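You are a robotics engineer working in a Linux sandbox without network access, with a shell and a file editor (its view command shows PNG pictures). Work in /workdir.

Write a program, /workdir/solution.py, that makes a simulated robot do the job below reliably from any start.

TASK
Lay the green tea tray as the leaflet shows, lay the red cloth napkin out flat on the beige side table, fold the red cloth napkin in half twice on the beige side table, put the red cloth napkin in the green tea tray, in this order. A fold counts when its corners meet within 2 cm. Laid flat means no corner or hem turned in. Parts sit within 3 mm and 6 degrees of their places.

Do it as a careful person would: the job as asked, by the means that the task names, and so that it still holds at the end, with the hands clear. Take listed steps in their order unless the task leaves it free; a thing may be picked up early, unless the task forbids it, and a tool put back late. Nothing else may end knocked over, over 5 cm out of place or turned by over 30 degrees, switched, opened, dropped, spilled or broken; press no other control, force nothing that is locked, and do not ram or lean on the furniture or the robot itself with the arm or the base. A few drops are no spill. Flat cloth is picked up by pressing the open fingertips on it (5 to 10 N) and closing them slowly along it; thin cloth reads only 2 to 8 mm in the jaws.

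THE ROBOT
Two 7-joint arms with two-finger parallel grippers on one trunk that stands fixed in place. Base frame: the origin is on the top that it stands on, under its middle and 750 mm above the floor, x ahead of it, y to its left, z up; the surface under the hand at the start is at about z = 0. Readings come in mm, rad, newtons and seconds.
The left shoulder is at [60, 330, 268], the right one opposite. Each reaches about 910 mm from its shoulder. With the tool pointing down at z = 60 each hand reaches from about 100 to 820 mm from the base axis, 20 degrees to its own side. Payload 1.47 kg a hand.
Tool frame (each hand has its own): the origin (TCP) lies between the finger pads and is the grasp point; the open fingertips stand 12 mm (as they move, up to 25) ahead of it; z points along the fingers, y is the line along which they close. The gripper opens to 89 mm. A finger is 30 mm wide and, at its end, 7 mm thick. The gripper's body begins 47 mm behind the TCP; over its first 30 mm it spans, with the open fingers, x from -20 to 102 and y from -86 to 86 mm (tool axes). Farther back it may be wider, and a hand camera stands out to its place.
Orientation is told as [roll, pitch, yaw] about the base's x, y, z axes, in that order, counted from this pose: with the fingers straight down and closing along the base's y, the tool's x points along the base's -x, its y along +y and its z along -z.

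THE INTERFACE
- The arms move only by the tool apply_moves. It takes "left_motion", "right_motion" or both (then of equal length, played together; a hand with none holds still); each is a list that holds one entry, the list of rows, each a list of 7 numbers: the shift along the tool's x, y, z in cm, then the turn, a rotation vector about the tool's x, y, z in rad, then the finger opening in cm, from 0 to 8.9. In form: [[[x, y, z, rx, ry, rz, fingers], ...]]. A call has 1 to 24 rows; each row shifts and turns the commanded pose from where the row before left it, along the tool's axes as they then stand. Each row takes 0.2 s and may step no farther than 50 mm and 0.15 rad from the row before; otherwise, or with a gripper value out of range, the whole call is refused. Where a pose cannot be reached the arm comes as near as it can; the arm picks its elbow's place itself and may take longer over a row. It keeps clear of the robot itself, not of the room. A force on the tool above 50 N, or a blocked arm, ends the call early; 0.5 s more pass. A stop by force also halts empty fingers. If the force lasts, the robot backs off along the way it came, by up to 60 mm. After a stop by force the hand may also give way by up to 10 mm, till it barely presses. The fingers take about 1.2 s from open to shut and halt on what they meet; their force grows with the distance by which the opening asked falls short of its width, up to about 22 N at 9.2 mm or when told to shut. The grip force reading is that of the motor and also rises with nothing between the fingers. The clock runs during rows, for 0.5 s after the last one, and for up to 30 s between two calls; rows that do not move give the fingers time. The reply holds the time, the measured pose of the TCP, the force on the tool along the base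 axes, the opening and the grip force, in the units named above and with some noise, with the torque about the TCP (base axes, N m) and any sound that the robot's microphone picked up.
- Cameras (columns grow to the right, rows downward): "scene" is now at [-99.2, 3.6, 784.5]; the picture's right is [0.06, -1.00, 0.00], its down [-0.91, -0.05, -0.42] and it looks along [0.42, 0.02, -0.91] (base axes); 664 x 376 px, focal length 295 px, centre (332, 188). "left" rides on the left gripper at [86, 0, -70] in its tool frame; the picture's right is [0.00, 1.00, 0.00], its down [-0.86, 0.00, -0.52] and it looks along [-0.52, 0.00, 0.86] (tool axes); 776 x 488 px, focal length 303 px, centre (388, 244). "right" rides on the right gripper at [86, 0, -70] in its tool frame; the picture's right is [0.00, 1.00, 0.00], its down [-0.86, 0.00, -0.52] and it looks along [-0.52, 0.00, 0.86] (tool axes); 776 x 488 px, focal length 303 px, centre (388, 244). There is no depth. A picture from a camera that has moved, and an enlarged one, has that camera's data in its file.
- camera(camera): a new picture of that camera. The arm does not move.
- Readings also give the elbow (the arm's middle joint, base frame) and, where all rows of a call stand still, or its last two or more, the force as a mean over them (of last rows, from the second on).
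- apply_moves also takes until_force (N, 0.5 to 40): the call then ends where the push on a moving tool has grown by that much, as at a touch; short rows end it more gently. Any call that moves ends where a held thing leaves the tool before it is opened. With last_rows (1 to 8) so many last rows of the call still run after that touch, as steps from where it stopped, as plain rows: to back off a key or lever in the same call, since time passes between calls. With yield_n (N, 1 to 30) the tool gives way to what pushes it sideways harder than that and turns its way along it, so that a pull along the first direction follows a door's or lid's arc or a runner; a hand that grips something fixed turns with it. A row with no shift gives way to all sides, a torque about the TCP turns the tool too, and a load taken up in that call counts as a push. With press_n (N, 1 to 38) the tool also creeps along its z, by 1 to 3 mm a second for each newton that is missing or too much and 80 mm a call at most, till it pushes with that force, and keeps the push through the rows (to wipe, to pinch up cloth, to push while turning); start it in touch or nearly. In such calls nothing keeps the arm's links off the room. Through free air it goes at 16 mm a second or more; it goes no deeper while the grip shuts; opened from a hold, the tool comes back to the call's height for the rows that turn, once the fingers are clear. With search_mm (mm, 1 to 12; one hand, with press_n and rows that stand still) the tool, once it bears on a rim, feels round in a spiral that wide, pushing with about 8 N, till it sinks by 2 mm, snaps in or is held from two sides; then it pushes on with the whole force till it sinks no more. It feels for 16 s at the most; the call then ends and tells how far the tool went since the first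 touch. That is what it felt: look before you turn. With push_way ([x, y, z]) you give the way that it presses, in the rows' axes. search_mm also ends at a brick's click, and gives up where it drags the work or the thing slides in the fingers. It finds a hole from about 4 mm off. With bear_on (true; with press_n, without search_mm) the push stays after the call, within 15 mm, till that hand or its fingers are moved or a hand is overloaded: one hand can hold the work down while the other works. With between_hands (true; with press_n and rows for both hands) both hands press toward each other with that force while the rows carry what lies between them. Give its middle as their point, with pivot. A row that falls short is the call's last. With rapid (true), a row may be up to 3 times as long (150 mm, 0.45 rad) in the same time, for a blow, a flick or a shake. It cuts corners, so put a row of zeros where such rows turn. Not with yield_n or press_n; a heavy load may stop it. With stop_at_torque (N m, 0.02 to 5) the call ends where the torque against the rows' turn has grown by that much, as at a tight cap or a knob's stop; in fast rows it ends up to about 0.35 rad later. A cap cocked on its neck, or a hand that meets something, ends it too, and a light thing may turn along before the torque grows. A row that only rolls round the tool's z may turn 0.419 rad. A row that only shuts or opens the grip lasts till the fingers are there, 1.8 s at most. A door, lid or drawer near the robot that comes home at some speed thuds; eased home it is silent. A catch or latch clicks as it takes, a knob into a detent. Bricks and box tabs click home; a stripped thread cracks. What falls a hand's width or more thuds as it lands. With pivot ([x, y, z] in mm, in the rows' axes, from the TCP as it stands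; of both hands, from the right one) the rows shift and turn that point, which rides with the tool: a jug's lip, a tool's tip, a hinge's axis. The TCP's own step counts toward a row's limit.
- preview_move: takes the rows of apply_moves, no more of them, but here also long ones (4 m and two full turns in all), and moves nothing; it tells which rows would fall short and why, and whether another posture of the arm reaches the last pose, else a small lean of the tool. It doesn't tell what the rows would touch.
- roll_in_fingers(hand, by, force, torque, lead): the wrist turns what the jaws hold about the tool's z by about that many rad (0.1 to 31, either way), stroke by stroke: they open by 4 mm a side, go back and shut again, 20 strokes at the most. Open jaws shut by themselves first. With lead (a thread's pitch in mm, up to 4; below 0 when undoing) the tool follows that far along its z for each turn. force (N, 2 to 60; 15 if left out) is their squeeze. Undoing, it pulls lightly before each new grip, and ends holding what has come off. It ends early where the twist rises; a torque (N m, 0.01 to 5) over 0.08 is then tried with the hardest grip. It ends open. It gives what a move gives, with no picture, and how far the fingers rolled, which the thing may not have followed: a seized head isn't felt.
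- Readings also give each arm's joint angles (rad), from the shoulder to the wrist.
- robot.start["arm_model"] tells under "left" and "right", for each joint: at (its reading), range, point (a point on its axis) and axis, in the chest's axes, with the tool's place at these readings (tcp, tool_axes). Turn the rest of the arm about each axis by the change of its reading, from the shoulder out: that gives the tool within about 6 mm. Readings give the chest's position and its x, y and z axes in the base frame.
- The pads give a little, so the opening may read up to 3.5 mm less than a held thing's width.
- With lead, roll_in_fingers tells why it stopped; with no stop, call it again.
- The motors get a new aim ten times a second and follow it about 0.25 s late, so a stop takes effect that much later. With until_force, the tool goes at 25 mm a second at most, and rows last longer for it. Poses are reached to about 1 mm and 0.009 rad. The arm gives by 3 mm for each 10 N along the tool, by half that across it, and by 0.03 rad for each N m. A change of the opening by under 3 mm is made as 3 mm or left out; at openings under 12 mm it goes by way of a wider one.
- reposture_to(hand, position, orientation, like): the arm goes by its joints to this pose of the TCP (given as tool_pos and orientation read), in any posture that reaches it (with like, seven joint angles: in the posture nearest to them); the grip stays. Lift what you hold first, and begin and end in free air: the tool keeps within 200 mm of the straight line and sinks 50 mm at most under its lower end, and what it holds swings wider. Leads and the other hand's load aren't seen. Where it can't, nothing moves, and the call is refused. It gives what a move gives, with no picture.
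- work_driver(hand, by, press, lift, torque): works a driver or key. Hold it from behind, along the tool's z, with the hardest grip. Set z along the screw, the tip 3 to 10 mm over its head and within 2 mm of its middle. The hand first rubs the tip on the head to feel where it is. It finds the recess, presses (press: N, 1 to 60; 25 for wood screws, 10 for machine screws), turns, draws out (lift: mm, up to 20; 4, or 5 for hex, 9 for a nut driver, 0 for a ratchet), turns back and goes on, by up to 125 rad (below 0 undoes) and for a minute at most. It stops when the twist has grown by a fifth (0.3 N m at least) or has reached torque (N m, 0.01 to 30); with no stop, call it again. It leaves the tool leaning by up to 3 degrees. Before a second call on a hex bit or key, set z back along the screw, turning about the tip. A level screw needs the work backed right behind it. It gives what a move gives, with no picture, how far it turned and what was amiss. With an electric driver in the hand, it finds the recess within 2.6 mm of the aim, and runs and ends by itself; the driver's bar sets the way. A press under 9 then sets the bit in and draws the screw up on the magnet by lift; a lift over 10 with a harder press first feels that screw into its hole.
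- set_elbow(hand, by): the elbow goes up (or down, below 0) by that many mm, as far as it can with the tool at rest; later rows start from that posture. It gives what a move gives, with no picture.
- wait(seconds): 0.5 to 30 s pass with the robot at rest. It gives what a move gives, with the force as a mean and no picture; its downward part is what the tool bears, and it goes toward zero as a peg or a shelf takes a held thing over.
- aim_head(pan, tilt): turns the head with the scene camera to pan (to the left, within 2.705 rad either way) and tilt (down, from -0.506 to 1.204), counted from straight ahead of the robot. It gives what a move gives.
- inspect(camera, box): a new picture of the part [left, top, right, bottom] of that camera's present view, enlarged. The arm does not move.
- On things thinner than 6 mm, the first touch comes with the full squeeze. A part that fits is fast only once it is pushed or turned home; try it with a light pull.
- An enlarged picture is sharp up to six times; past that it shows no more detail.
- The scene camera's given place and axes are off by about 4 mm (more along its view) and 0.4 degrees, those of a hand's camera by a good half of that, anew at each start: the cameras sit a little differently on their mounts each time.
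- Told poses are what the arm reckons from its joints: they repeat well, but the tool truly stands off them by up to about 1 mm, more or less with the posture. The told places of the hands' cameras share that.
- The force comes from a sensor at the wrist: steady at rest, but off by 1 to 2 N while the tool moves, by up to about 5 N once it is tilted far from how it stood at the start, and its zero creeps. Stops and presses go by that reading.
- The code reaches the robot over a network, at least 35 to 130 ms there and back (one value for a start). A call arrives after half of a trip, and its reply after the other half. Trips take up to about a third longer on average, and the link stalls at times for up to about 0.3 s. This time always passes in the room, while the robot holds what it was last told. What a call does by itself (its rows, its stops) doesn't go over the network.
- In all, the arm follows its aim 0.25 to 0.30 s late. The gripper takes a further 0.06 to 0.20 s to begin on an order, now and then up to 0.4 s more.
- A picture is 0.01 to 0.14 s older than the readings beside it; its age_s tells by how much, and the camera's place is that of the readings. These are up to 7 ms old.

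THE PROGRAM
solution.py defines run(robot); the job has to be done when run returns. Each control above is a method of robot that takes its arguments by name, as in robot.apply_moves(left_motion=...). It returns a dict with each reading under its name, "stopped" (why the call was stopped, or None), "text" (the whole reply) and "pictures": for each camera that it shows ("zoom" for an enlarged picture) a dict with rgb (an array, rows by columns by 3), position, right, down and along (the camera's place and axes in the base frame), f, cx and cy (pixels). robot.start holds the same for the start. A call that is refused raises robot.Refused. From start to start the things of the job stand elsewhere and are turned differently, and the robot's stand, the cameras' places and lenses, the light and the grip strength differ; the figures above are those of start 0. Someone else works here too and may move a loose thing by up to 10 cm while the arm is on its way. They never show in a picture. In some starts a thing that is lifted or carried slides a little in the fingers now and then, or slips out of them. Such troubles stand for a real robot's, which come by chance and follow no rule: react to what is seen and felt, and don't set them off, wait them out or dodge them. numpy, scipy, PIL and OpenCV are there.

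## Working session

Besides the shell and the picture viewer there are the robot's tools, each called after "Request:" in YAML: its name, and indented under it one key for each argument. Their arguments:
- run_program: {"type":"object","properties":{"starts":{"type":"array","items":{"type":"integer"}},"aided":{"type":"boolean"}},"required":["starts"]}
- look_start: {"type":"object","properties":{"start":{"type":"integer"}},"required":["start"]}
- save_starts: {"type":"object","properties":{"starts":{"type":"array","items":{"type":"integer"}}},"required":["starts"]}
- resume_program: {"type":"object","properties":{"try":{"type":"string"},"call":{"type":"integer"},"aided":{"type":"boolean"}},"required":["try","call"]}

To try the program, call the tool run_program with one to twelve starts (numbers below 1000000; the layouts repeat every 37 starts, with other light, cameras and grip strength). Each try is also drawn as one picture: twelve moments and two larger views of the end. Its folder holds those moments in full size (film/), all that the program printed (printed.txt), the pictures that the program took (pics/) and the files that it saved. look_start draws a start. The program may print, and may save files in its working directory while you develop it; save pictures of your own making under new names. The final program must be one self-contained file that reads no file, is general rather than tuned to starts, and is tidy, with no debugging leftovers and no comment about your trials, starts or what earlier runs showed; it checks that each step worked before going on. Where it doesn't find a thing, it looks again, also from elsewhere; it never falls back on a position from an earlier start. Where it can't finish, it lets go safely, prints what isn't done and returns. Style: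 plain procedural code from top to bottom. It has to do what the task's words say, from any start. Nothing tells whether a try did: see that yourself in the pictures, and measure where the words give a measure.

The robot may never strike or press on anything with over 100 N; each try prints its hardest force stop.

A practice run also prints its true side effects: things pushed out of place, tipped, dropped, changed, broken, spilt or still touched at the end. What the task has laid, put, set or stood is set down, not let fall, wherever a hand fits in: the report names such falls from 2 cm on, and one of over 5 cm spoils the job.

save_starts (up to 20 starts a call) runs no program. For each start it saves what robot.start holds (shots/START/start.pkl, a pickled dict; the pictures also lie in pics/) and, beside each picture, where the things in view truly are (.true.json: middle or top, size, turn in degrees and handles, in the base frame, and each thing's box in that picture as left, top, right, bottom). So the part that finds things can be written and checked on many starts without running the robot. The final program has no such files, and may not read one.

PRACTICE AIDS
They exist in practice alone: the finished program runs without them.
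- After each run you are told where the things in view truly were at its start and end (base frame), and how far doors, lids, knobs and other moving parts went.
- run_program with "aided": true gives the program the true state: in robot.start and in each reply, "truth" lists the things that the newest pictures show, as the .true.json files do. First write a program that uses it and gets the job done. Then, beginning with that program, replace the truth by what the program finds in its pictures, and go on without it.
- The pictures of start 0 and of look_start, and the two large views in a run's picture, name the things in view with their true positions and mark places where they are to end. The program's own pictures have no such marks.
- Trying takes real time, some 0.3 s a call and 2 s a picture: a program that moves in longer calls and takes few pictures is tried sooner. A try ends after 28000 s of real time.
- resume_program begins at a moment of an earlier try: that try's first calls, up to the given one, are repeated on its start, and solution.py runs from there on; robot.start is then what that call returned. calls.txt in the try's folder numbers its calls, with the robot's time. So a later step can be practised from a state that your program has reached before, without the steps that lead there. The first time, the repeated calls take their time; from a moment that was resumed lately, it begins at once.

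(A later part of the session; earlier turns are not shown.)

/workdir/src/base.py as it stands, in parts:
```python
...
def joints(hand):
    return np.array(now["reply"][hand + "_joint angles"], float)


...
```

```bash
cd /workdir; cat src/napsee.py src/arm.py src/dev.py lib.py whole.py
```

```text
# ---------------------------------------------------------------- seeing the napkin

def cloth_layers(pic, grid):
    """Redness, yellowness and sight of each cell of a level grid; what the dark fingers cover counts as unseen."""
    values, seen = sample(pic, grid, tints(pic))
    fingers = (values[..., 0] < 4.0) & (values[..., 1] < 0.3) & (values[..., 1] > -0.2)
    fingers = cv2.morphologyEx(fingers.astype(np.uint8), cv2.MORPH_OPEN, disc(4))
    return values[..., 1], values[..., 2], seen & ~cv2.dilate(fingers, disc(4)).astype(bool)


def shape_of(grid, red, yellow, seen):
    """The napkin on a grid: its patch, stripes, outline, middle and share of its full area. None if it is not there."""
    strong = seen & (red > 0.5)
    if strong.sum() * CELL ** 2 < 1500:
        return None
    patch = cv2.morphologyEx((seen & (red > 0.48 * np.percentile(red[strong], 70))).astype(np.uint8), cv2.MORPH_CLOSE, disc(4))
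    patch = ndimage.binary_fill_holes(blobs(cv2.morphologyEx(patch, cv2.MORPH_OPEN, disc(1)))[0])
    plain, bright = np.percentile(yellow[patch], [40, 96])
    border = max(cv2.findContours(patch.astype(np.uint8), cv2.RETR_EXTERNAL, cv2.CHAIN_APPROX_NONE)[0], key=len)[:, 0, ::-1]
    hidden = ~ndimage.binary_erosion(seen, disc(3))[tuple(border.T)]
    return {"origin": grid[0, 0, :2], "patch": patch.astype(np.float32), "stripes": np.clip((yellow - plain) / (bright - plain), 0, 1) * patch,
            "outline": grid[tuple(border.T)][:, :2], "hidden": hidden, "middle": grid[patch][:, :2].mean(0), "share": patch.sum() * (CELL / SIDE) ** 2}


def read(shape, layer, points):
    """A layer of a shape at points of the table."""
    cells = (np.asarray(points) - shape["origin"]) / CELL
    return ndimage.map_coordinates(shape[layer], np.moveaxis(cells, -1, 0), order=1)


def in_frame(origin, way, along, across):
    """Points given along a direction and to the left of it."""
    return origin + np.asarray(along, float)[..., None] * heading(way) + np.asarray(across, float)[..., None] * heading(way + np.pi / 2)


def squareness(shape, tip, way):
    """How much a tip looks like a corner that lies flat: a right angle with its two stripes at their distance (0 to 1)."""
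    best, run, shifts = 0.0, np.arange(10.0, 62.0, 4.0), np.arange(-4.0, 4.1, 2.0)[:, None]
    for turn in (-0.12, -0.06, 0.0, 0.06, 0.12):
        edge = way + turn - np.pi / 4
        stripes = min(read(shape, "stripes", in_frame(tip, edge, *uv)).mean(-1).max() for uv in ((MARGIN + shifts, run), (run, MARGIN + shifts)))
        inside, outside = (read(shape, "patch", [in_frame(tip, edge, run, d), in_frame(tip, edge, d, run)]).mean() for d in (5.0, -6.0))
        best = max(best, min(stripes / 0.6, 1.0) * inside * (1 - outside))
    return best


def tips_of(shape):
    """The outline's tips, each with its place, the way into the cloth, its angle and how much it is a flat corner."""
    outline, angles = shape["outline"], np.arange(72) * np.pi / 36
    spokes = heading(angles).T
    cover = np.mean([read(shape, "patch", outline[:, None] + r * spokes) for r in (14.0, 24.0, 34.0)], 0)
    opening = cover.mean(1) * 2 * np.pi
    tips = []
    for i in np.argsort(opening):
        if opening[i] < 2.35 and not shape["hidden"][i] and all(np.linalg.norm(outline[i] - t["p"]) > 40 for t in tips):
            way = np.arctan2(*(cover[i] @ spokes)[::-1])
            near = outline[np.linalg.norm(outline - outline[i], axis=1) < 6]
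            p = near[np.argsort(near @ heading(way))[:3]].mean(0) - 2 * heading(way)
            tips.append({"p": p, "way": way, "angle": opening[i], "square": squareness(shape, p, way)})
    return tips


def find_stripe(shape, start, way, span=22.0, swing=0.3):
    """The stripe that runs into the cloth near a point of its rim: where it meets the rim, and its direction. Or None."""
    shifts, run = np.arange(-span, span + 0.1, 0.5), np.arange(8.0, 80.0, 2.0)
    turns = np.arange(-swing, swing + 0.01, 0.02)
    score = np.array([read(shape, "stripes", in_frame(start, way + t, run, shifts[:, None])).mean(1) for t in turns])
    t, s = np.unravel_index(ndimage.gaussian_filter(score, (1, 2)).argmax(), score.shape)
    way, steps = way + turns[t], np.arange(-30.0, 30.0, 0.5)
    start = in_frame(start, way, 0.0, shifts[s])
    covered = read(shape, "patch", in_frame(start, way, steps[:, None], [-12, -8, 8, 12])).mean(1)
    if score[t, s] < 0.5 or covered[0] > 0.3 or covered[-1] < 0.7:
        return None
    return in_frame(start, way, 30.0 - 0.5 * covered.sum(), 0.0), way


def box_of(shape):
    """The rectangle that fits the outline: its middle, the direction of its long side, its sides and how full it is."""
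    centre, sides, angle = cv2.minAreaRect(shape["outline"].astype(np.float32))
    way = np.radians(angle) + (np.pi / 2 if sides[1] > sides[0] else 0.0)
    return np.array(centre), way, np.array(sorted(sides)[::-1]), shape["share"] * SIDE ** 2 / np.prod(sides)


def weave_at(shape, p):
    """The direction of the stripes round a point, up to quarter turns."""
    slopes = np.gradient(ndimage.gaussian_filter(read(shape, "stripes", mesh(p - 39, p + 39, CELL, 0.0)[..., :2]), 1.0))
    slope = slopes[0] + 1j * slopes[1]
    return np.angle(np.sum(slope ** 4 / (abs(slope) ** 2 + 1e-9))) / 4


def rim_of(shape):
    """The outline in steps of 3 mm: points, the ways into the cloth, and how far it strays from a straight line there."""
    closed = ndimage.gaussian_filter1d(shape["outline"], 2.0, axis=0, mode="wrap")
    run = np.r_[0, np.cumsum(np.linalg.norm(np.diff(closed, axis=0), axis=1))]
    points = np.column_stack([np.interp(np.arange(0, run[-1], 3.0), run, c) for c in closed.T])
    near = np.stack([np.roll(points, -k, 0) for k in range(-7, 8)], 1)
    ways = np.arctan2(*(near[:, -3:].mean(1) - near[:, :3].mean(1)).T[::-1]) + np.pi / 2
    if read(shape, "patch", points + 6 * heading(ways).T).mean() < 0.5:
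        points, near, ways = points[::-1], near[::-1], ways[::-1] + np.pi
    return points, ways, np.ptp((near * heading(ways).T[:, None]).sum(-1), axis=1)


def hems_of(shape):
    """The stretches of the outline that are hems, known by the stripe that runs beside them; each as points and ways in."""
    points, ways, stray = rim_of(shape)
    depths, along = np.arange(6.0, 62.0, 1.5), np.arange(-22.0, 23.0, 4.0)
    found = np.zeros(len(points), bool)
    for i in np.flatnonzero(stray < 5.0):
        lines = np.max([read(shape, "stripes", in_frame(points[i], ways[i], depths[:, None] + t * along, along)).mean(1) for t in (-0.08, 0, 0.08)], 0)
        found[i] = lines.max() > 0.5 and abs(depths[lines.argmax()] - MARGIN) < 7.5 and lines[depths < 33].max() < 0.45
    first = np.argmax(stray)
    points, ways, found = (np.roll(v, -first, 0) for v in (points, ways, found))
    hems = []
    for i in np.flatnonzero(found):
        if hems and i - hems[-1][-1] < 22 and abs(wrap(ways[i] - ways[hems[-1][-1]])) < 0.5:
            hems[-1].append(i)
        else:
            hems.append([i])
    return [{"points": points[h], "ways": ways[h]} for h in hems if len(h) > 4 and len(h) > 0.5 * (h[-1] - h[0])]

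# ---------------------------------------------------------------- the arms in the room

def tips_ahead(gap):
    """How far the fingertips stand ahead of the TCP at an opening."""
    return 25.7 - 55.0 * (1 - np.sqrt(1 - ((gap / 2 - 8) / 55.0) ** 2))


def reach(hand, p):
    return np.linalg.norm(np.asarray(p)[..., :2] - SHOULDER[hand], axis=-1)


def reach_at(z):
    """How far from its shoulder a hand that points down reaches at a height."""
    return 76.0 + np.sqrt(649.0 ** 2 - (z - 21.0) ** 2)


def turnable(hand, p, yaw, margin=0.3):
    return margin < twist(hand, p, yaw) < 2 * np.pi - margin


def wrist_travel(hand, p, yaw):
    return abs(twist(hand, p, yaw) - twist(hand, position(hand), yaw_and_lean(hand)[0]))


def easy_yaw(hand, p, wish=None):
    """A yaw at p that the wrist can take: near a wish if there is one, and with little turning."""
    yaws = [y for y in np.arange(-np.pi, np.pi, 0.05) if turnable(hand, p, y, 0.5)]
    return min(yaws, key=lambda y: (0 if wish is None else abs(wrap(y - wish))) + 0.1 * wrist_travel(hand, p, y))


def follow(hand, angles, p, axes, swing=0.0):
    """The least change of the joints toward a nearby pose, with a swing of the elbow that leaves the tool alone."""
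    points, pivots, tcp, tool_axes = skeleton(hand, angles)
    jacobian = np.vstack([np.cross(pivots, tcp - points).T / 300, pivots.T])
    idle = np.linalg.svd(jacobian)[2][-1]
    sideways = np.cross(pivots[:3], points[3] - points[:3]).T @ idle[:3] @ np.cross([0, 0, 1], tcp - points[0])
    error = np.r_[(p - tcp) / 300, rotvec(axes @ tool_axes.T)]
    return angles + np.linalg.pinv(jacobian, 0.02) @ error + swing * np.sign(sideways) * idle


def ease(hand, angles):
    """How well an arm stands: its forearm off the side wall, its elbow upright and its joints off their stops."""
    points, pivots, tcp, _ = skeleton(hand, angles)
    wall = now["table"][1][1] - (points[3][1] + FOREARM[0] * pivots[3][1] + FOREARM[1])
    aside = (points[3] - points[0])[:2] @ heading(azimuth(hand, tcp) + np.pi / 2)
    return min(wall, 25.0) - 0.05 * abs(aside) - 4 * abs(angles[2]) - 100 * max(abs(angles[6]) - 2.95, 0)


def mind_elbow(hand, stops, enough=20.0, sway=None):
    """Before a move: swing the elbow to where the whole way through the stops is easiest. Returns how easy it then is."""
    track = []
    for a, b in pairs(plan(hand, stops)):
        track += list(np.linspace(a, b, int(max(np.linalg.norm(b[:3] - a[:3]) / 50, abs(b[3] - a[3]) / 0.3)) + 2)[1:])

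    def merit(angles):
        values = []
        for s in track:
            angles = follow(hand, angles, s[:3], tool(s[3], s[4:6]))
            values.append(ease(hand, angles))
        return min(values)

    start = joints(hand)
    _, _, p, axes = skeleton(hand, start)
    sway = sway or 4 + 0.15 * max(p[2] - 80, 0)
    choices = [(merit(start) + 4, None)]
    for swing in (-0.2, 0.2) if choices[0][0] < enough + 4 else ():
        angles = start
        for k in range(1, 9):
            angles = follow(hand, follow(hand, angles, p, axes, swing), p, axes)
            if np.linalg.norm(skeleton(hand, (start + angles) / 2)[2] - p) > sway or ease(hand, angles) < min(ease(hand, start), 5):
                break
            choices.append((merit(angles) - 0.2 * k, angles))
    angles = max(choices, key=lambda c: c[0])[1]
    if angles is not None:
        call("reposture_to", hand=hand, position=position(hand).tolist(), orientation=now["reply"][hand + "_orientation"], like=angles.tolist())
    return merit(joints(hand))


def glide(paths, step=35.0):
    """Move one hand or both stop by stop, setting an elbow anew where the next stretches ask for it."""
    ahead = {h: stops + [{"p": at(stops[-1]["p"], max(stops[-1]["p"][2], 120.0))}] for h, stops in paths.items()}
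    for k in range(len(next(iter(paths.values())))):
        for _ in range(4):
            if min([mind_elbow(h, ahead[h][k:k + 3], enough=10.0, sway=5.0) for h in paths]) > 2:
                break
            if move({h: [{"p": 0.75 * position(h) + 0.25 * paths[h][k]["p"]}] for h in paths}, step)["stopped"]:
                return False
        if move({h: stops[k:k + 1] for h, stops in paths.items()}, step)["stopped"]:
            return False
    return True


def straighten(hand):
    """Bring an elbow that leans far to one side back over the arm."""
    angles = joints(hand)
    if abs(angles[2]) > 1.3 and abs(angles[1]) > 0.5:
        side = 1 if hand == "right" else -1
        spot = np.array([460.0, -260.0 * side, 440.0])
        wrist = 2.3 * np.sign(angles[6])
        yaw = wrap(azimuth(hand, spot) - np.pi - side * wrist)
        go(hand, p=at(position(hand), spot[2]))
        like = [side * azimuth(hand, spot), -0.2, 0.0, 1.7, 0.0, 1.6, wrist]
        call("reposture_to", hand=hand, position=spot.tolist(), orientation=[0.0, 0.0, float(yaw)], like=[float(v) for v in like])


def obstacles(but=None):
    """Everything that a hand might meet, as rows of x, y, radius and height."""
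    lo, hi = now["table"]
    rows = [(*p["foot"][:2], 31.0, p["foot"][2] + PARTS[p["kind"]]["height"]) for p in now["parts"] + now["laid"] if p is not but]
    rows += [(*xy, 8.0, 60.0) for xy in now["cloth"]]
    rows += [(hi[0] + 15, y, 15.0, 2000.0) for y in np.arange(lo[1], hi[1], 15)]
    rows += [(x, hi[1] + 15, 15.0, 2000.0) for x in np.arange(-100, hi[0], 15)]
    rows += [(*SHOULDER[h], 70.0, 330.0) for h in HANDS]
    if "row" in now:
        x, y = now["row"][:2]
        rows += [(x + 70 + 0.36 * z, y + d, 5.0, z + 25) for z in range(0, 260, 25) for d in range(-280, 290, 15)]
        rows += [(x - RING_AHEAD + a * TRAY[0], y + b * TRAY[1], 6.0, 20.0) for t in np.linspace(-1, 1, 25) for a, b in ((t, 1), (t, -1), (1, t), (-1, t))]
    return np.array(rows)


def room(p, yaw, gap, things, tilt=0.0):
    """The least level distance between a hand, upright or tilted toward its camera, and the things that reach up to it."""
    local = (things[:, :2] - p[:2]) @ tool(yaw)[:2, :2]
    boxes = ((-15, 15, gap / 2 + 9, -25), (-15, 15, gap / 2 + 22, 10), (-14, 14, 89, 35), (-40, 40, 54, 45), (0, 106, 48, 52), (-60, 0, 30, 76))
    least = 100.0
    for back, front, half, above in boxes:
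        tall = things[:, 3] > p[2] + above - tilt * front
        dx = np.maximum(back + tilt * above - local[tall, 0], local[tall, 0] - front - tilt * (above + 30))
        dy = abs(local[tall, 1]) - half
        distance = np.hypot(np.maximum(dx, 0), np.maximum(dy, 0)) + np.minimum(np.maximum(dx, dy), 0)
        least = np.min(distance - things[tall, 2], initial=least)
    return least


def roomy_yaw(hand, p, gap, things, tilt=0.0):
    yaws = [y for y in np.arange(-np.pi, np.pi, 0.1) if turnable(hand, p, y, 0.4)]
    return max(yaws, key=lambda y: min(room(p, y, gap, things, tilt), 25.0) - 1.5 * wrist_travel(hand, p, y))


def route(hand, p, yaw, **stop):
    """Stops on the way to a pose; near the walls and the leaflet the hand draws back and does its turning in the open."""
    here, things = position(hand), obstacles()
    things = things[things[:, 3] > min(here[2], p[2]) + 42]
    direct = [dict(stop, p=p, yaw=yaw)]
    a, b = plan(hand, direct)
    rooms = [room(s[:3], s[3], OPEN, things) for s in np.linspace(a, b, 16)]
    if min(rooms) > min(rooms[0] - 3, rooms[-1] - 3, 20):
        return direct
    hi = now["table"][1]
    x_most = min(hi[0] - 190, now["row"][0] - 80 if "row" in now else hi[0])
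    opens = [np.clip(q, [290, -2000, 0], [x_most if q[1] < hi[1] - 480 else hi[0] - 190, hi[1] - 160, 2000]) for q in (here, p)]
    opens[0][0] = opens[1][0] = min(opens[0][0], opens[1][0])
    return [{"p": opens[0]}, dict(stop, p=opens[1], turn=b[3] - a[3]), {"p": p}]


def travel(hand, p, yaw, then=(), **stop):
    """Go through free air to a pose, with the elbow set for the way there and for the stops that are to follow."""
    stop.setdefault("lean", (0.0, 0.0))
    for _ in range(3):
        mind_elbow(hand, route(hand, p, yaw, **stop) + list(then))
        before = width(hand)
        move({hand: route(hand, p, yaw, **stop)})
        if np.linalg.norm(position(hand) - p) < 6 or ("grip" not in stop and width(hand) < before - 3):
            return
        go(hand, p=position(hand) + at(60 * unit(SHOULDER[hand] + [300, 0] - position(hand)[:2]), 30), step=20)
    raise RuntimeError(f"the {hand} arm is held up on its way")


def rise(hand, z):
    if position(hand)[2] < z - 3:
        if position(hand)[2] > 80:
            mind_elbow(hand, [{"p": at(position(hand), z)}], enough=10.0)
        go(hand, p=at(position(hand), z))


def park(hand):
    """Take a hand out of the other's way and out of the head camera's sight of the table's middle."""
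    spot = np.array([400.0, min(now["table"][1][1] - 190, 520.0), 320.0]) if hand == "left" else np.array([330.0, -470.0, 320.0])
    if np.linalg.norm(position(hand) - spot) > 10:
        rise(hand, HOVER)
        travel(hand, spot, easy_yaw(hand, spot))


def take_turn(hand):
    """Park the other hand, so that this one has the table to itself."""
    park("left" if hand == "right" else "right")


def let_everything_go():
    """Lower what a hand holds until it rests, open the fingers and lift both hands."""
    for hand in HANDS:
        if now["reply"][hand + "_grip_force"] > 8 and width(hand) > 1.2:
            go(hand, p=at(position(hand), 32.0), step=10, options={"until_force": 4.0})
        go(hand, grip=min(max(width(hand) + 12.0, 30.0), OPEN))
    for hand in HANDS:
        go(hand, p=at(position(hand), max(position(hand)[2], HOVER + 40)), lean=(0.0, 0.0), step=25)

def truth(name):
    return [t for t in now["reply"].get("truth", []) if name in t["name"]]


def box3(c, r, z0, z1):
    return [[c[0] + a, c[1] + b, z] for a in (-r, r) for b in (-r, r) for z in (z0, z1)]


def say(tag, hand):
    r = now["reply"]
    print(tag, "t", r["clock"], hand[0], r[hand + "_tool_pos"], r[hand + "_orientation"], "F", r[hand + "_wrist_force"], "w", width(hand), r[hand + "_grip_force"], r["stopped"] or "")


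def nap(tag=""):
    t = truth("napkin")
    if not t:
        print(tag, "napkin not seen"); return None
    t = t[0]
    print(tag, "nap", np.array(t["own_corners"]).astype(int).tolist(), "top", t["top_z"], "open", t["lies_open"], {k: v for k, v in t.items() if k not in ("name", "centre", "corners", "top_z", "own_corners", "lies_open", "box")})
    return np.array(t["own_corners"])


def keep(name, pic, **more):
    import pickle
    pickle.dump(dict(pic=pic, truth=now["reply"].get("truth"), reply={k: v for k, v in now["reply"].items() if k != "pictures"}, **more), open(name + ".pkl", "wb"))
    return pic


def note(*a):
    np.set_printoptions(precision=2, suppress=True, linewidth=200)
    with open("log.txt", "a") as f:
        print(round(now["reply"]["clock"]), *[round(float(x), 2) if isinstance(x, (float, np.floating)) else x for x in a], file=f)


def check(kind, foot, extra):
    t = [t for t in now["reply"].get("truth", []) if t["name"].endswith(kind)]
    if t:
        t = min(t, key=lambda t: np.linalg.norm(np.array(t["centre"][:2]) - foot[:2]))
        note("  true", kind, foot, "err", foot[:2] - t["centre"][:2], t["foot_top_z"], "tilt", t["tilt"], extra)


def check_held(hand, kind, offset):
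    keep(f"held_{kind}_{round(now['reply']['clock'])}", picture(hand), offset=offset)
    check(kind, position(hand) + attitude(hand) @ offset, "held")


_call = call


def call(name, **args):
    r = _call(name, **args)
    if r.get("stopped") and "as much as was asked" not in r["stopped"]:
        note("STOP", name, r["stopped"])
    odd = [l for l in r["text"].split("\n") if not l.startswith(("clock", "left_", "right_", "chest", "head pan", "left joints", "right joints")) and not any(w in l for w in ("hardest press", "stops so far", "as much as was asked", "stopped in row"))]
    if odd and name not in ("camera", "inspect") and odd != now.get("odd"):
        note("TEXT", name, odd)
        now["odd"] = odd
    if "left_elbow" in r:
        import json
        with open("joints.txt", "a") as f:
            print(json.dumps([name, r["clock"]] + [r[h + k] for h in HANDS for k in ("_tool_pos", "_orientation", "_joint angles", "_elbow", "_wrist_force", "_gripper_width")]), file=f)
    return r


ARM = {'left': {'at': [0.4222, -0.42883, -0.11886, 2.28394, -0.05358, 1.28578, -2.81679], 'range': [[-3.05433, 3.05433], [-2.02458, 2.05949], [-3.05433, 3.05433], [-0.05236, 3.15905], [-3.05433, 3.05433], [-1.65806, 3.10669], [-3.05433, 3.05433]], 'point': [[60.0, 330.0, 0.0], [60.0, 330.0, 0.0], [-51.1, 379.9, 266.5], [-5.4, 366.2, 288.2], [327.6, 256.9, 265.6], [327.6, 256.9, 265.6], [399.4, 232.5, 168.5]], 'axis': [[0.0, 0.0, -1.0], [0.4098, 0.9122, 0.0], [0.3793, -0.1704, -0.9094], [0.3086, 0.9499, -0.0493], [-0.9079, 0.3096, 0.2827], [0.3233, 0.9463, 0.0021], [0.0008, -0.0025, 1.0]], 'slides': [False, False, False, False, False, False, False], 'tcp': [399.3, 232.9, 18.7], 'tool_axes': [[-1.0, 0.0044, 0.0008], [0.0044, 1.0, 0.0025], [-0.0008, 0.0025, -1.0]]}, 'right': {'at': [0.89658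, -0.35483, -0.25552, 2.15094, -0.08849, 1.33745, -2.46423], 'range': [[-3.05433, 3.05433], [-2.02458, 2.05949], [-3.05433, 3.05433], [-0.05236, 3.15905], [-3.05433, 3.05433], [-1.65806, 3.10669], [-3.05433, 3.05433]], 'point': [[60.0, -330.0, 0.0], [60.0, -330.0, 0.0], [-3.6, -409.5, 274.8], [36.5, -380.6, 292.4], [314.5, -166.0, 287.8], [314.5, -166.0, 287.8], [373.5, -118.4, 190.6]], 'axis': [[0.0, 0.0, 1.0], [-0.7812, 0.6243, 0.0], [-0.2169, -0.2714, 0.9377], [-0.6078, 0.7892, 0.0878], [0.7578, 0.6095, -0.2328], [-0.6264, 0.7795, 0.0019], [-0.0024, 0.0005, -1.0]], 'slides': [False, False, False, False, False, False, False], 'tcp': [373.1, -118.3, 40.8], 'tool_axes': [[-1.0, 0.0005, 0.0024], [0.0005, 1.0, 0.0005], [-0.0024, 0.0005, -1.0]]}}


def resume(robot, tray):
    now.update(robot=robot, reply=robot.start, arm=ARM, chest=np.array([0.0, 0.0, 268.0]))
    if "left_tool_pos" not in robot.start:
        call("wait", seconds=0.5)
    now["grip"] = {h: OPEN if width(h) > 85 else (0.0 if width(h) < 9 else width(h)) for h in HANDS}
    now["table"] = np.array([tray[0] - 415.0, tray[1] - 260]), np.array([tray[0] + 362.0, tray[1] + 915])
    now["row"] = np.array([tray[0] + 107.5, tray[1], 0.0])
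    now.update(leaflet=np.array([tray[0] + 197.0, tray[1] + (190 if tray[1] > -300 else 280)]), folds=[], creases=[], held=[], tried=[])
    now["laid"] = [{"kind": k, "ring": r, "foot": seat(k, r), "off": np.zeros(2)} for k, r in SETTING]


def top_view(name, centre, half=300):
    pic = keep(name, zoom("scene", picture("scene"), box3(centre, half, 0, 20)))
    return nap(name)

def tag(name):
    return "%04d_%s" % (now["reply"]["clock"], name)


def state(name):
    t = truth("napkin")
    if t:
        t = t[0]
        c = np.array(t["own_corners"])
        d = lambda i, j: int(np.linalg.norm(c[i] - c[j]))
        note("  ==", name, "open", t["lies_open"], "top", t["top_z"], c.astype(int).tolist(), "sides", [d(0, 1), d(1, 2), d(2, 3), d(3, 0)], "diag", [d(0, 2), d(1, 3)])


def saw(pic, shape):
    keep(tag("view"), pic, shape={**shape, "patch": shape["patch"].astype(bool), "stripes": shape["stripes"].astype(np.float16)})
    state("view")
    note("  saw", round(shape["share"], 3), box_of(shape)[2], round(box_of(shape)[3], 3), len(now.get("folds", [])), [(t["p"].astype(int).tolist(), int(np.degrees(t["angle"])), round(float(t["square"]), 1)) for t in tips_of(shape)])


def film(name):
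    keep(tag(name), picture("scene"))
    state(name)


def leaves(name, way):
    keep(tag(name), picture("scene"))
    t = truth("napkin")
    if t:
        c = np.array(t[0]["own_corners"])
        d = c[:, :2] - fingertips("right")[:2]
        note("  ==", name, "along", (d @ heading(way)).round().astype(int), "across", (d @ heading(way + np.pi / 2)).round().astype(int), "z", c[:, 2].astype(int), "tips z", [round(fingertips(h)[2]) for h in HANDS], "w", [width(h) for h in HANDS])


T0 = time.time()


def time_check():
    if time.time() - T0 > LIMIT * 60:
        raise RuntimeError("time is up")
LIMIT = 44


def run(robot):
    begin(robot)
    try:
        lay_tray()
        note("TRAY DONE", round((time.time() - T0) / 60, 1))
        print("napkin", do_napkin())
    except Exception as e:
        import traceback
        print("FAILED", traceback.format_exc() if not isinstance(e, RuntimeError) else e)
    note("END", round((time.time() - T0) / 60, 1))
```

```bash
cd /workdir; cat exp_carry.py; ls runs | tail -30; for d in runs/074*; do echo $d; cat $d/log.txt | cut -c1-220 | tail -20; done; ls runs/076_start22 | head -80
```

```text
LIMIT = 28


def shot(name, centre, hands=(), half=190):
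    keep(tag(name), zoom("scene", picture("scene"), box3(centre, half, 0, 120)))
    state(name)
    for h in hands:
        keep(tag(name + "_" + h[0]), picture(h))


def tilted(pad, way, angle, gap):
    """Stop for a hand whose wrist leans toward way, with the tip of the finger on that side at pad."""
    lean = lean_to(way, angle)
    turned = rot([*lean, 0.0])
    return {"p": pad + turned @ at(-gap / 2 * heading(way), tips_ahead(gap)), "lean": lean, "grip": gap}



def side_of(shape, way):
    middle, line, _, _ = box_of(shape)
    way = way + wrap(4 * (line - way)) / 4
    covered = read(shape, "patch", in_frame(middle, way, np.arange(0.0, 130.0, 0.5)[:, None], [-15, 0, 15]))
    return middle + 0.5 * covered.mean(1).sum() * heading(way), way


def carry_in(shape, way, inset=21.0):
    front, way = side_of(shape, way)
    take_turn("right")
    into = now["row"][2] - np.pi / 2
    final = in_frame(now["row"][:2], into, 72.0, -150.0)
    yaw = either_way("right", front, way - np.pi / 2, into - way, [final])
    hover("right", front, yaw, 38.0)
    inner = front - inset * heading(way)
    pin = lambda z, gap: tilted(at(inner, z), way + np.pi, -0.14, gap)
    move({"right": [pin(28.0, 38.0)]})
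    move({"right": [pin(0.0, 38.0)]}, 3.0, until_force=2.5)
    note("touch", position("right") - pin(0.0, 38.0)["p"], force("right"))
    keep(tag("touch_r"), picture("right"))
    z = position("right")[2] - pin(0.0, 38.0)["p"][2]
    move({"right": [{"rows": 3}, dict(pin(z, 14.0), rows=8)]}, press_n=4.0)
    z = position("right")[2] - pin(0.0, 14.0)["p"][2]
    move({"right": [pin(z, 6.0)]}, press_n=4.0)
    go("right", grip=0.0)
    note("held", width("right"), now["reply"]["right_grip_force"], z)
    shot("held", shape["middle"], ["right"])
    spot = fingertips("right")[:2]
    pivot = spot - 100 * heading(way)
    ways = np.linspace(way, into, 2 + int(abs(into - way) / 0.3))
    frames = [(pivot + 100 * heading(w), w, 0.0, 12.0) for w in ways]
    holds = {"right": (0, yaw - way, 0.0)}
    bear(holds, frames, 14.0)
    shot("turned", pivot)
    entry = in_frame(now["row"][:2], into, -TRAY[1] - 25, -150.0)
    bear(holds, [(entry - 25 * heading(into), into, 0.0, 35.0), (entry, into, 0.0, 42.0), (entry + 60 * heading(into), into, 0.0, 42.0)], 15.0)
    shot("rim", entry)
    bear(holds, [(final - 35 * heading(into), into, 0.0, 24.0), (final, into, 0.0, 12.0)], 15.0)
    shot("in", final)
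    leave(["right"], into, 22.0, 5.0)
    now["napkin"] = final - 70 * heading(into)


def run(robot):
    resume(robot, (372, -434))
    now["napkin"] = np.array([410.0, -60.0])
    shape = view_napkin()
    carry_in(shape, 0.0 if now["reply"]["clock"] > 700 else np.pi / 2)
    view_napkin()
069_start4
070_start0
070_start1
070_start10
070_start14
070_start23
070_start3
070_start30
070_start36
070_start4
070_start6
070_start7
070_start9
071_start1
072_start1
073_start14
074_start1
075_start14
076_start15
076_start16
076_start17
076_start19
076_start21
076_start22
076_start24
076_start26
076_start28
076_start29
076_start32
076_start33
runs/074_start1
869   == view open 0.26 top 15.0 [[340, -152, 1], [332, -139, 1], [337, -142, 5], [347, -148, 1]] sides [15, 7, 12, 8] diag [11, 17]
869   saw 0.25 [160.6  158.11] 0.97 0 [([488, 10], 101, 1.0), ([491, -140], 103, 0.5), ([330, 5], 108, 1.0), ([338, -148], 116, 0.8)]
869 elbow left 8.96 22.09 [410.3 -59.  410.1] [ 0.5   0.01  0.34  1.56 -0.01  1.36  0.  ] [ 0.36  0.01  0.48  1.56 -0.01  1.37  0.  ]
886 touch [ 0.05 -0.66  5.6 ] [-0.2 -0.8  0.6]
895 held 3.6 3.4 2.14
895   == held open 0.25 top 22.0 [[338, -153, 1], [330, -139, 1], [336, -142, 5], [345, -148, 1]] sides [16, 7, 11, 8] diag [11, 17]
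903   == turned open 0.25 top 29.0 [[272, -49, 1], [284, -39, 1], [283, -45, 3], [277, -56, 1]] sides [15, 6, 12, 8] diag [11, 18]
908   == rim open 0.24 top 57.0 [[246, -216, 1], [260, -208, 1], [257, -214, 2], [251, -222, 1]] sides [16, 6, 10, 7] diag [11, 16]
912   == in open 0.24 top 30.0 [[246, -366, 5], [255, -364, 6], [254, -366, 7], [252, -365, 5]] sides [9, 2, 3, 6] diag [8, 3]
918   == view open 0.26 top 19.0 [[246, -366, 5], [255, -364, 6], [254, -366, 7], [252, -365, 5]] sides [9, 2, 3, 6] diag [8, 3]
918   saw 0.25 [159.33 157.68] 0.97 0 [([405, -517], 104, 1.0), ([405, -361], 104, 1.0), ([248, -366], 105, 1.0), ([257, -521], 108, 0.8)]
0365_view.pkl
0369_hover_l.pkl
0400_view.pkl
0405_hover_l.pkl
0447_view.pkl
0450_hover_l.pkl
0453_hover_r.pkl
0483_taut.pkl
0499_view.pkl
0502_hover_l.pkl
0506_hover_r.pkl
0533_taut.pkl
0558_view.pkl
0562_hover_l.pkl
0569_hover_r.pkl
0606_taut.pkl
0632_view.pkl
0635_hover_l.pkl
0638_hover_r.pkl
0666_taut.pkl
0690_view.pkl
0694_hover_l.pkl
0700_hover_r.pkl
0726_hang1.pkl
0747_view.pkl
0757_hover_r.pkl
0776_scoop.pkl
0799_view.pkl
0812_hover_r.pkl
0834_view.pkl
0842_hover_r.pkl
0863_view.pkl
0870_hover_r.pkl
0892_view.pkl
0900_hover_r.pkl
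0924_view.pkl
0931_hover_r.pkl
0955_view.pkl
0964_hover_r.pkl
0987_view.pkl
0994_hover_r.pkl
1013_view.pkl
1021_hover_r.pkl
1045_view.pkl
1053_hover_r.pkl
1077_view.pkl
1083_hover_r.pkl
1102_view.pkl
1108_hover_r.pkl
1128_view.pkl
1135_hover_r.pkl
1156_view.pkl
1164_hover_r.pkl
1189_view.pkl
1195_hover_r.pkl
calls.txt
film
film.png
joints.txt
log.txt
pics
printed.txt
solution.py
```

```bash
cd /workdir; for s in 22 24 26 28 32 33; do echo "--- $s"; grep -n -A7 -m1 "CARRY" runs/076_start$s/log.txt | cut -c1-230; grep -c CARRY runs/076_start$s/log.txt; done; cat pk.py; cat views.py
```

```text
--- 22
108:800 CARRY
109-812 closer right [ 3.  -1.5] 0.05
110-821 straddle 0.0 20.4
111-835   == view open 0.25 top 15.0 [[360, -78, 7], [368, -76, 1], [364, -75, 1], [361, -76, 2]] sides [10, 4, 3, 5] diag [7, 7]
112-835   saw 0.25 [162.8  160.82] 0.96 2 [([354, -75], 98, 1.0), ([513, 78], 101, 1.0), ([350, 75], 104, 1.0), ([507, -80], 113, 0.9)]
113-835 CARRY
114-842 closer right [ 3.  -1.5] 0.05
115-852 straddle 0.0 19.9
14
--- 24
111:829 CARRY
112-834 STOP apply_moves stopped in row 9 (left hand): the arm was blocked (forearm on something outside); the commanded pose is now the measured one
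113-834 TEXT apply_moves ['the left forearm leant on something, up to 28 N']
114-836 STOP apply_moves stopped in row 4 (left hand): the arm was blocked (forearm on something outside); the commanded pose is now the measured one
115-836 TEXT apply_moves ['the left forearm leant on something, up to 60 N']
116-846 closer right [ 4.5 -3. ] 0.06
117-855 straddle 0.0 17.7
118-866   == view open 0.26 top 18.0 [[352, -122, 1], [346, -126, 1], [343, -125, 5], [358, -118, 1]] sides [7, 5, 17, 7] diag [10, 14]
12
--- 26
90:725 CARRY
91-737 closer right [-1.5  0. ] 0.05
92-746 straddle 2.0 25.9
93-746   == spine open 0.25 top 20.0 [[361, -116, 2], [362, -96, 1], [362, -98, 2], [368, -116, 1]] sides [20, 2, 19, 7] diag [18, 20]
94-771   == view open 0.26 top 43.0 [[272, -357, 7], [385, -262, 31], [392, -269, 21], [278, -357, 5]] sides [149, 14, 144, 6] diag [149, 145]
95-771   saw 0.02 [79.5 52.5] 0.54 2 [([328, -308], 41, 0.0), ([384, -256], 89, 0.0), ([404, -310], 107, 0.0)]
96-771 HANG [ 375.58 -284.04] tip -0.19 -30.19
97-799   == view open 0.28 top 49.0 [[280, -319, 8], [385, -150, 4], [376, -166, 5], [289, -320, 5]] sides [199, 18, 176, 9] diag [180, 195]
1
--- 28
135:962 CARRY
136-975 closer right [1.5 0. ] 0.06
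137-984 straddle 0.0 22.7
138-996   == view open 0.27 top 16.0 [[359, -78, 1], [368, -62, 1], [366, -66, 2], [360, -77, 1]] sides [18, 4, 12, 1] diag [13, 17]
139-996   saw 0.25 [162. 159.] 0.96 2 [([362, -78], 101, 1.0), ([357, 78], 103, 1.0), ([514, 78], 104, 1.0), ([510, -79], 113, 0.9)]
140-996 CARRY
141-1004 closer right [3. 0.] 0.07
142-1018 straddle 0.0 22.8
9
--- 32
105:711 CARRY
106-716 STOP apply_moves stopped in row 8 (left hand): the arm was blocked (forearm on something outside); the commanded pose is now the measured one
107-716 TEXT apply_moves ['the left forearm leant on something, up to 32 N']
108-718 STOP apply_moves stopped in row 4 (left hand): the arm was blocked (forearm on something outside); the commanded pose is now the measured one
109-718 TEXT apply_moves ['the left forearm leant on something, up to 52 N']
110-728 closer right [-1.5 -3. ] 0.05
111-738 STOP apply_moves stopped in row 1 (right hand): the held thing left the tool; the commanded pose is now the measured one
112-740 straddle 0.0 22.6
20
--- 33
0
from util import *
import sys
# pk.py cols width patterns... : sheet of kept pictures
cols,w=int(sys.argv[1]),int(sys.argv[2]); ims=[]
for f in [f for a in sys.argv[3:] for f in sorted(glob.glob(a))]:
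    im=pickle.load(open(f,'rb'))['pic']['rgb']; im=cv2.resize(im,(w,int(w*im.shape[0]/im.shape[1])),interpolation=cv2.INTER_AREA)
    cv2.putText(im,f.split('/')[-2][:3]+f.split('start')[-1].split('/')[0].rjust(3)+' '+f.split('/')[-1][:-4],(3,14),0,.45,(255,0,255),1); ims.append(im)
save('a',grid(ims,cols))
from util import *
import sys,os
# views.py cols res dirs_or_files... : all napkin views of a run
cols,res=int(sys.argv[1]),float(sys.argv[2]); half=float(os.environ.get('HALF',230))
pats=sys.argv[3:] or [max(glob.glob('runs/*'),key=os.path.getmtime)]
ims=[]
for p in pats:
  for q in sorted(glob.glob(p)):
    for f in sorted(glob.glob(q+'/*_view.pkl')) if os.path.isdir(q) else [q]:
        d=pickle.load(open(f,'rb')); sh=d['shape']; sh={**sh,'patch':sh['patch'].astype('f'),'stripes':sh['stripes'].astype('f')}
        t=[t for t in d['truth'] or [] if 'napkin' in t['name']]; t=t[0] if t else None
        im=shape_pic(sh,half,res,t,rect(d['pic'],sh['middle'],2,half,res))
        cv2.putText(im,f"{f.split('_start')[-1][:-9]} {sh['share']:.2f}"+(f"/{t['lies_open']}" if t else ''),(3,12),0,.42,(160,0,160),1); ims.append(im)
save('a',grid(ims,cols))
```

```bash
cd /workdir; python3 pk.py 3 660 runs/076_start22/0812_hover_r.pkl runs/076_start24/0846_hover_r.pkl runs/076_start26/0737_hover_r.pkl runs/076_start28/0975_hover_r.pkl 'runs/074_start1/*touch_r.pkl' 'runs/074_start1/*held_r.pkl'; ls runs/076_start24/08* runs/076_start26/07* runs/076_start28/09*; python3 - <<'E'
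import json
for s,t0,t1 in ((22,812,823),(26,737,747)):
    for l in open(f'runs/076_start{s}/joints.txt'):
        r=json.loads(l)
        if t0<=r[1]<=t1: print(s,r[0],r[1],r[8],r[9],r[12],r[13])
for l in open(f'runs/074_start1/joints.txt'):
    r=json.loads(l)
    if 880<=r[1]<=897: print(r[0],r[1],r[8],r[9],r[12],r[13])
E
```

```text
runs/076_start24/0805_scoop.pkl
runs/076_start24/0829_view.pkl
runs/076_start24/0845_hover_r.pkl
runs/076_start24/0865_view.pkl
runs/076_start24/0871_hover_r.pkl
runs/076_start24/0891_view.pkl
runs/076_start24/0899_hover_r.pkl
runs/076_start26/0702_scoop.pkl
runs/076_start26/0725_view.pkl
runs/076_start26/0736_hover_r.pkl
runs/076_start26/0745_spine.pkl
runs/076_start26/0771_view.pkl
runs/076_start26/0799_view.pkl
runs/076_start28/0908_hover_r.pkl
runs/076_start28/0938_scoop.pkl
runs/076_start28/0962_view.pkl
runs/076_start28/0974_hover_r.pkl
runs/076_start28/0996_view.pkl
22 apply_moves 812.4 [532.9, -0.1, 120.0] [-0.005, 0.0, -1.576] [0.0, 0.3, -0.3] 37.6
22 apply_moves 813.6 [536.8, -2.2, 50.2] [-0.138, 0.003, -1.574] [0.0, 0.1, -0.6] 37.6
22 apply_moves 816.1 [536.5, -1.9, 27.4] [-0.136, -0.005, -1.576] [0.0, 0.1, 0.4] 37.6
22 apply_moves 818.9 [525.1, -1.7, 26.4] [-0.143, 0.0, -1.573] [1.7, -0.5, 2.5] 12.8
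22 apply_moves 820.0 [524.1, -1.2, 26.2] [-0.143, 0.0, -1.573] [-0.1, -0.6, 3.9] 4.4
22 apply_moves 821.2 [524.3, -1.5, 25.8] [-0.143, 0.002, -1.571] [0.8, 0.1, 3.5] 0.0
22 apply_moves 822.8 [523.2, -1.2, 25.1] [-0.147, 0.002, -1.569] [-0.3, 0.2, 2.8] 22.0
26 apply_moves 738.0 [522.9, -44.9, 50.4] [-0.136, 0.0, -1.62] [0.6, 0.2, -0.5] 38.1
26 apply_moves 740.6 [521.8, -46.0, 27.3] [-0.138, 0.0, -1.618] [0.5, 0.2, 0.1] 38.1
26 apply_moves 743.4 [510.7, -44.7, 26.5] [-0.141, 0.0, -1.618] [2.5, -0.2, 2.3] 13.6
26 apply_moves 744.6 [510.3, -44.3, 26.0] [-0.14, 0.002, -1.618] [2.0, -0.2, 3.1] 5.9
26 apply_moves 745.9 [510.6, -44.2, 25.8] [-0.14, 0.002, -1.618] [1.6, -0.2, 4.1] 2.0
26 apply_moves 747.0 [505.9, -44.9, 34.5] [-0.005, -0.002, -1.611] [0.4, -0.3, -0.7] 2.0
apply_moves 881.7 [488.2, -65.4, 119.5] [0.002, -0.002, -1.552] [0.2, -0.6, -0.3] 38.0
apply_moves 882.9 [490.8, -66.7, 49.2] [-0.148, 0.0, -1.551] [0.0, -1.1, -1.0] 38.0
apply_moves 885.5 [490.8, -66.9, 27.3] [-0.138, 0.0, -1.552] [-0.2, -0.8, 0.6] 38.0
apply_moves 888.4 [479.2, -66.4, 26.6] [-0.138, 0.003, -1.553] [1.5, -2.0, 2.4] 13.2
apply_moves 889.7 [474.6, -66.3, 26.2] [-0.138, 0.003, -1.553] [0.1, -1.1, 1.7] 3.6
apply_moves 895.3 [474.8, -66.4, 26.2] [-0.138, 0.003, -1.553] [-0.1, -1.2, 1.4] 3.6
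apply_moves 896.9 [471.3, -66.8, 35.6] [-0.002, 0.0, -1.56] [0.1, -1.1, -0.5] 2.4
```

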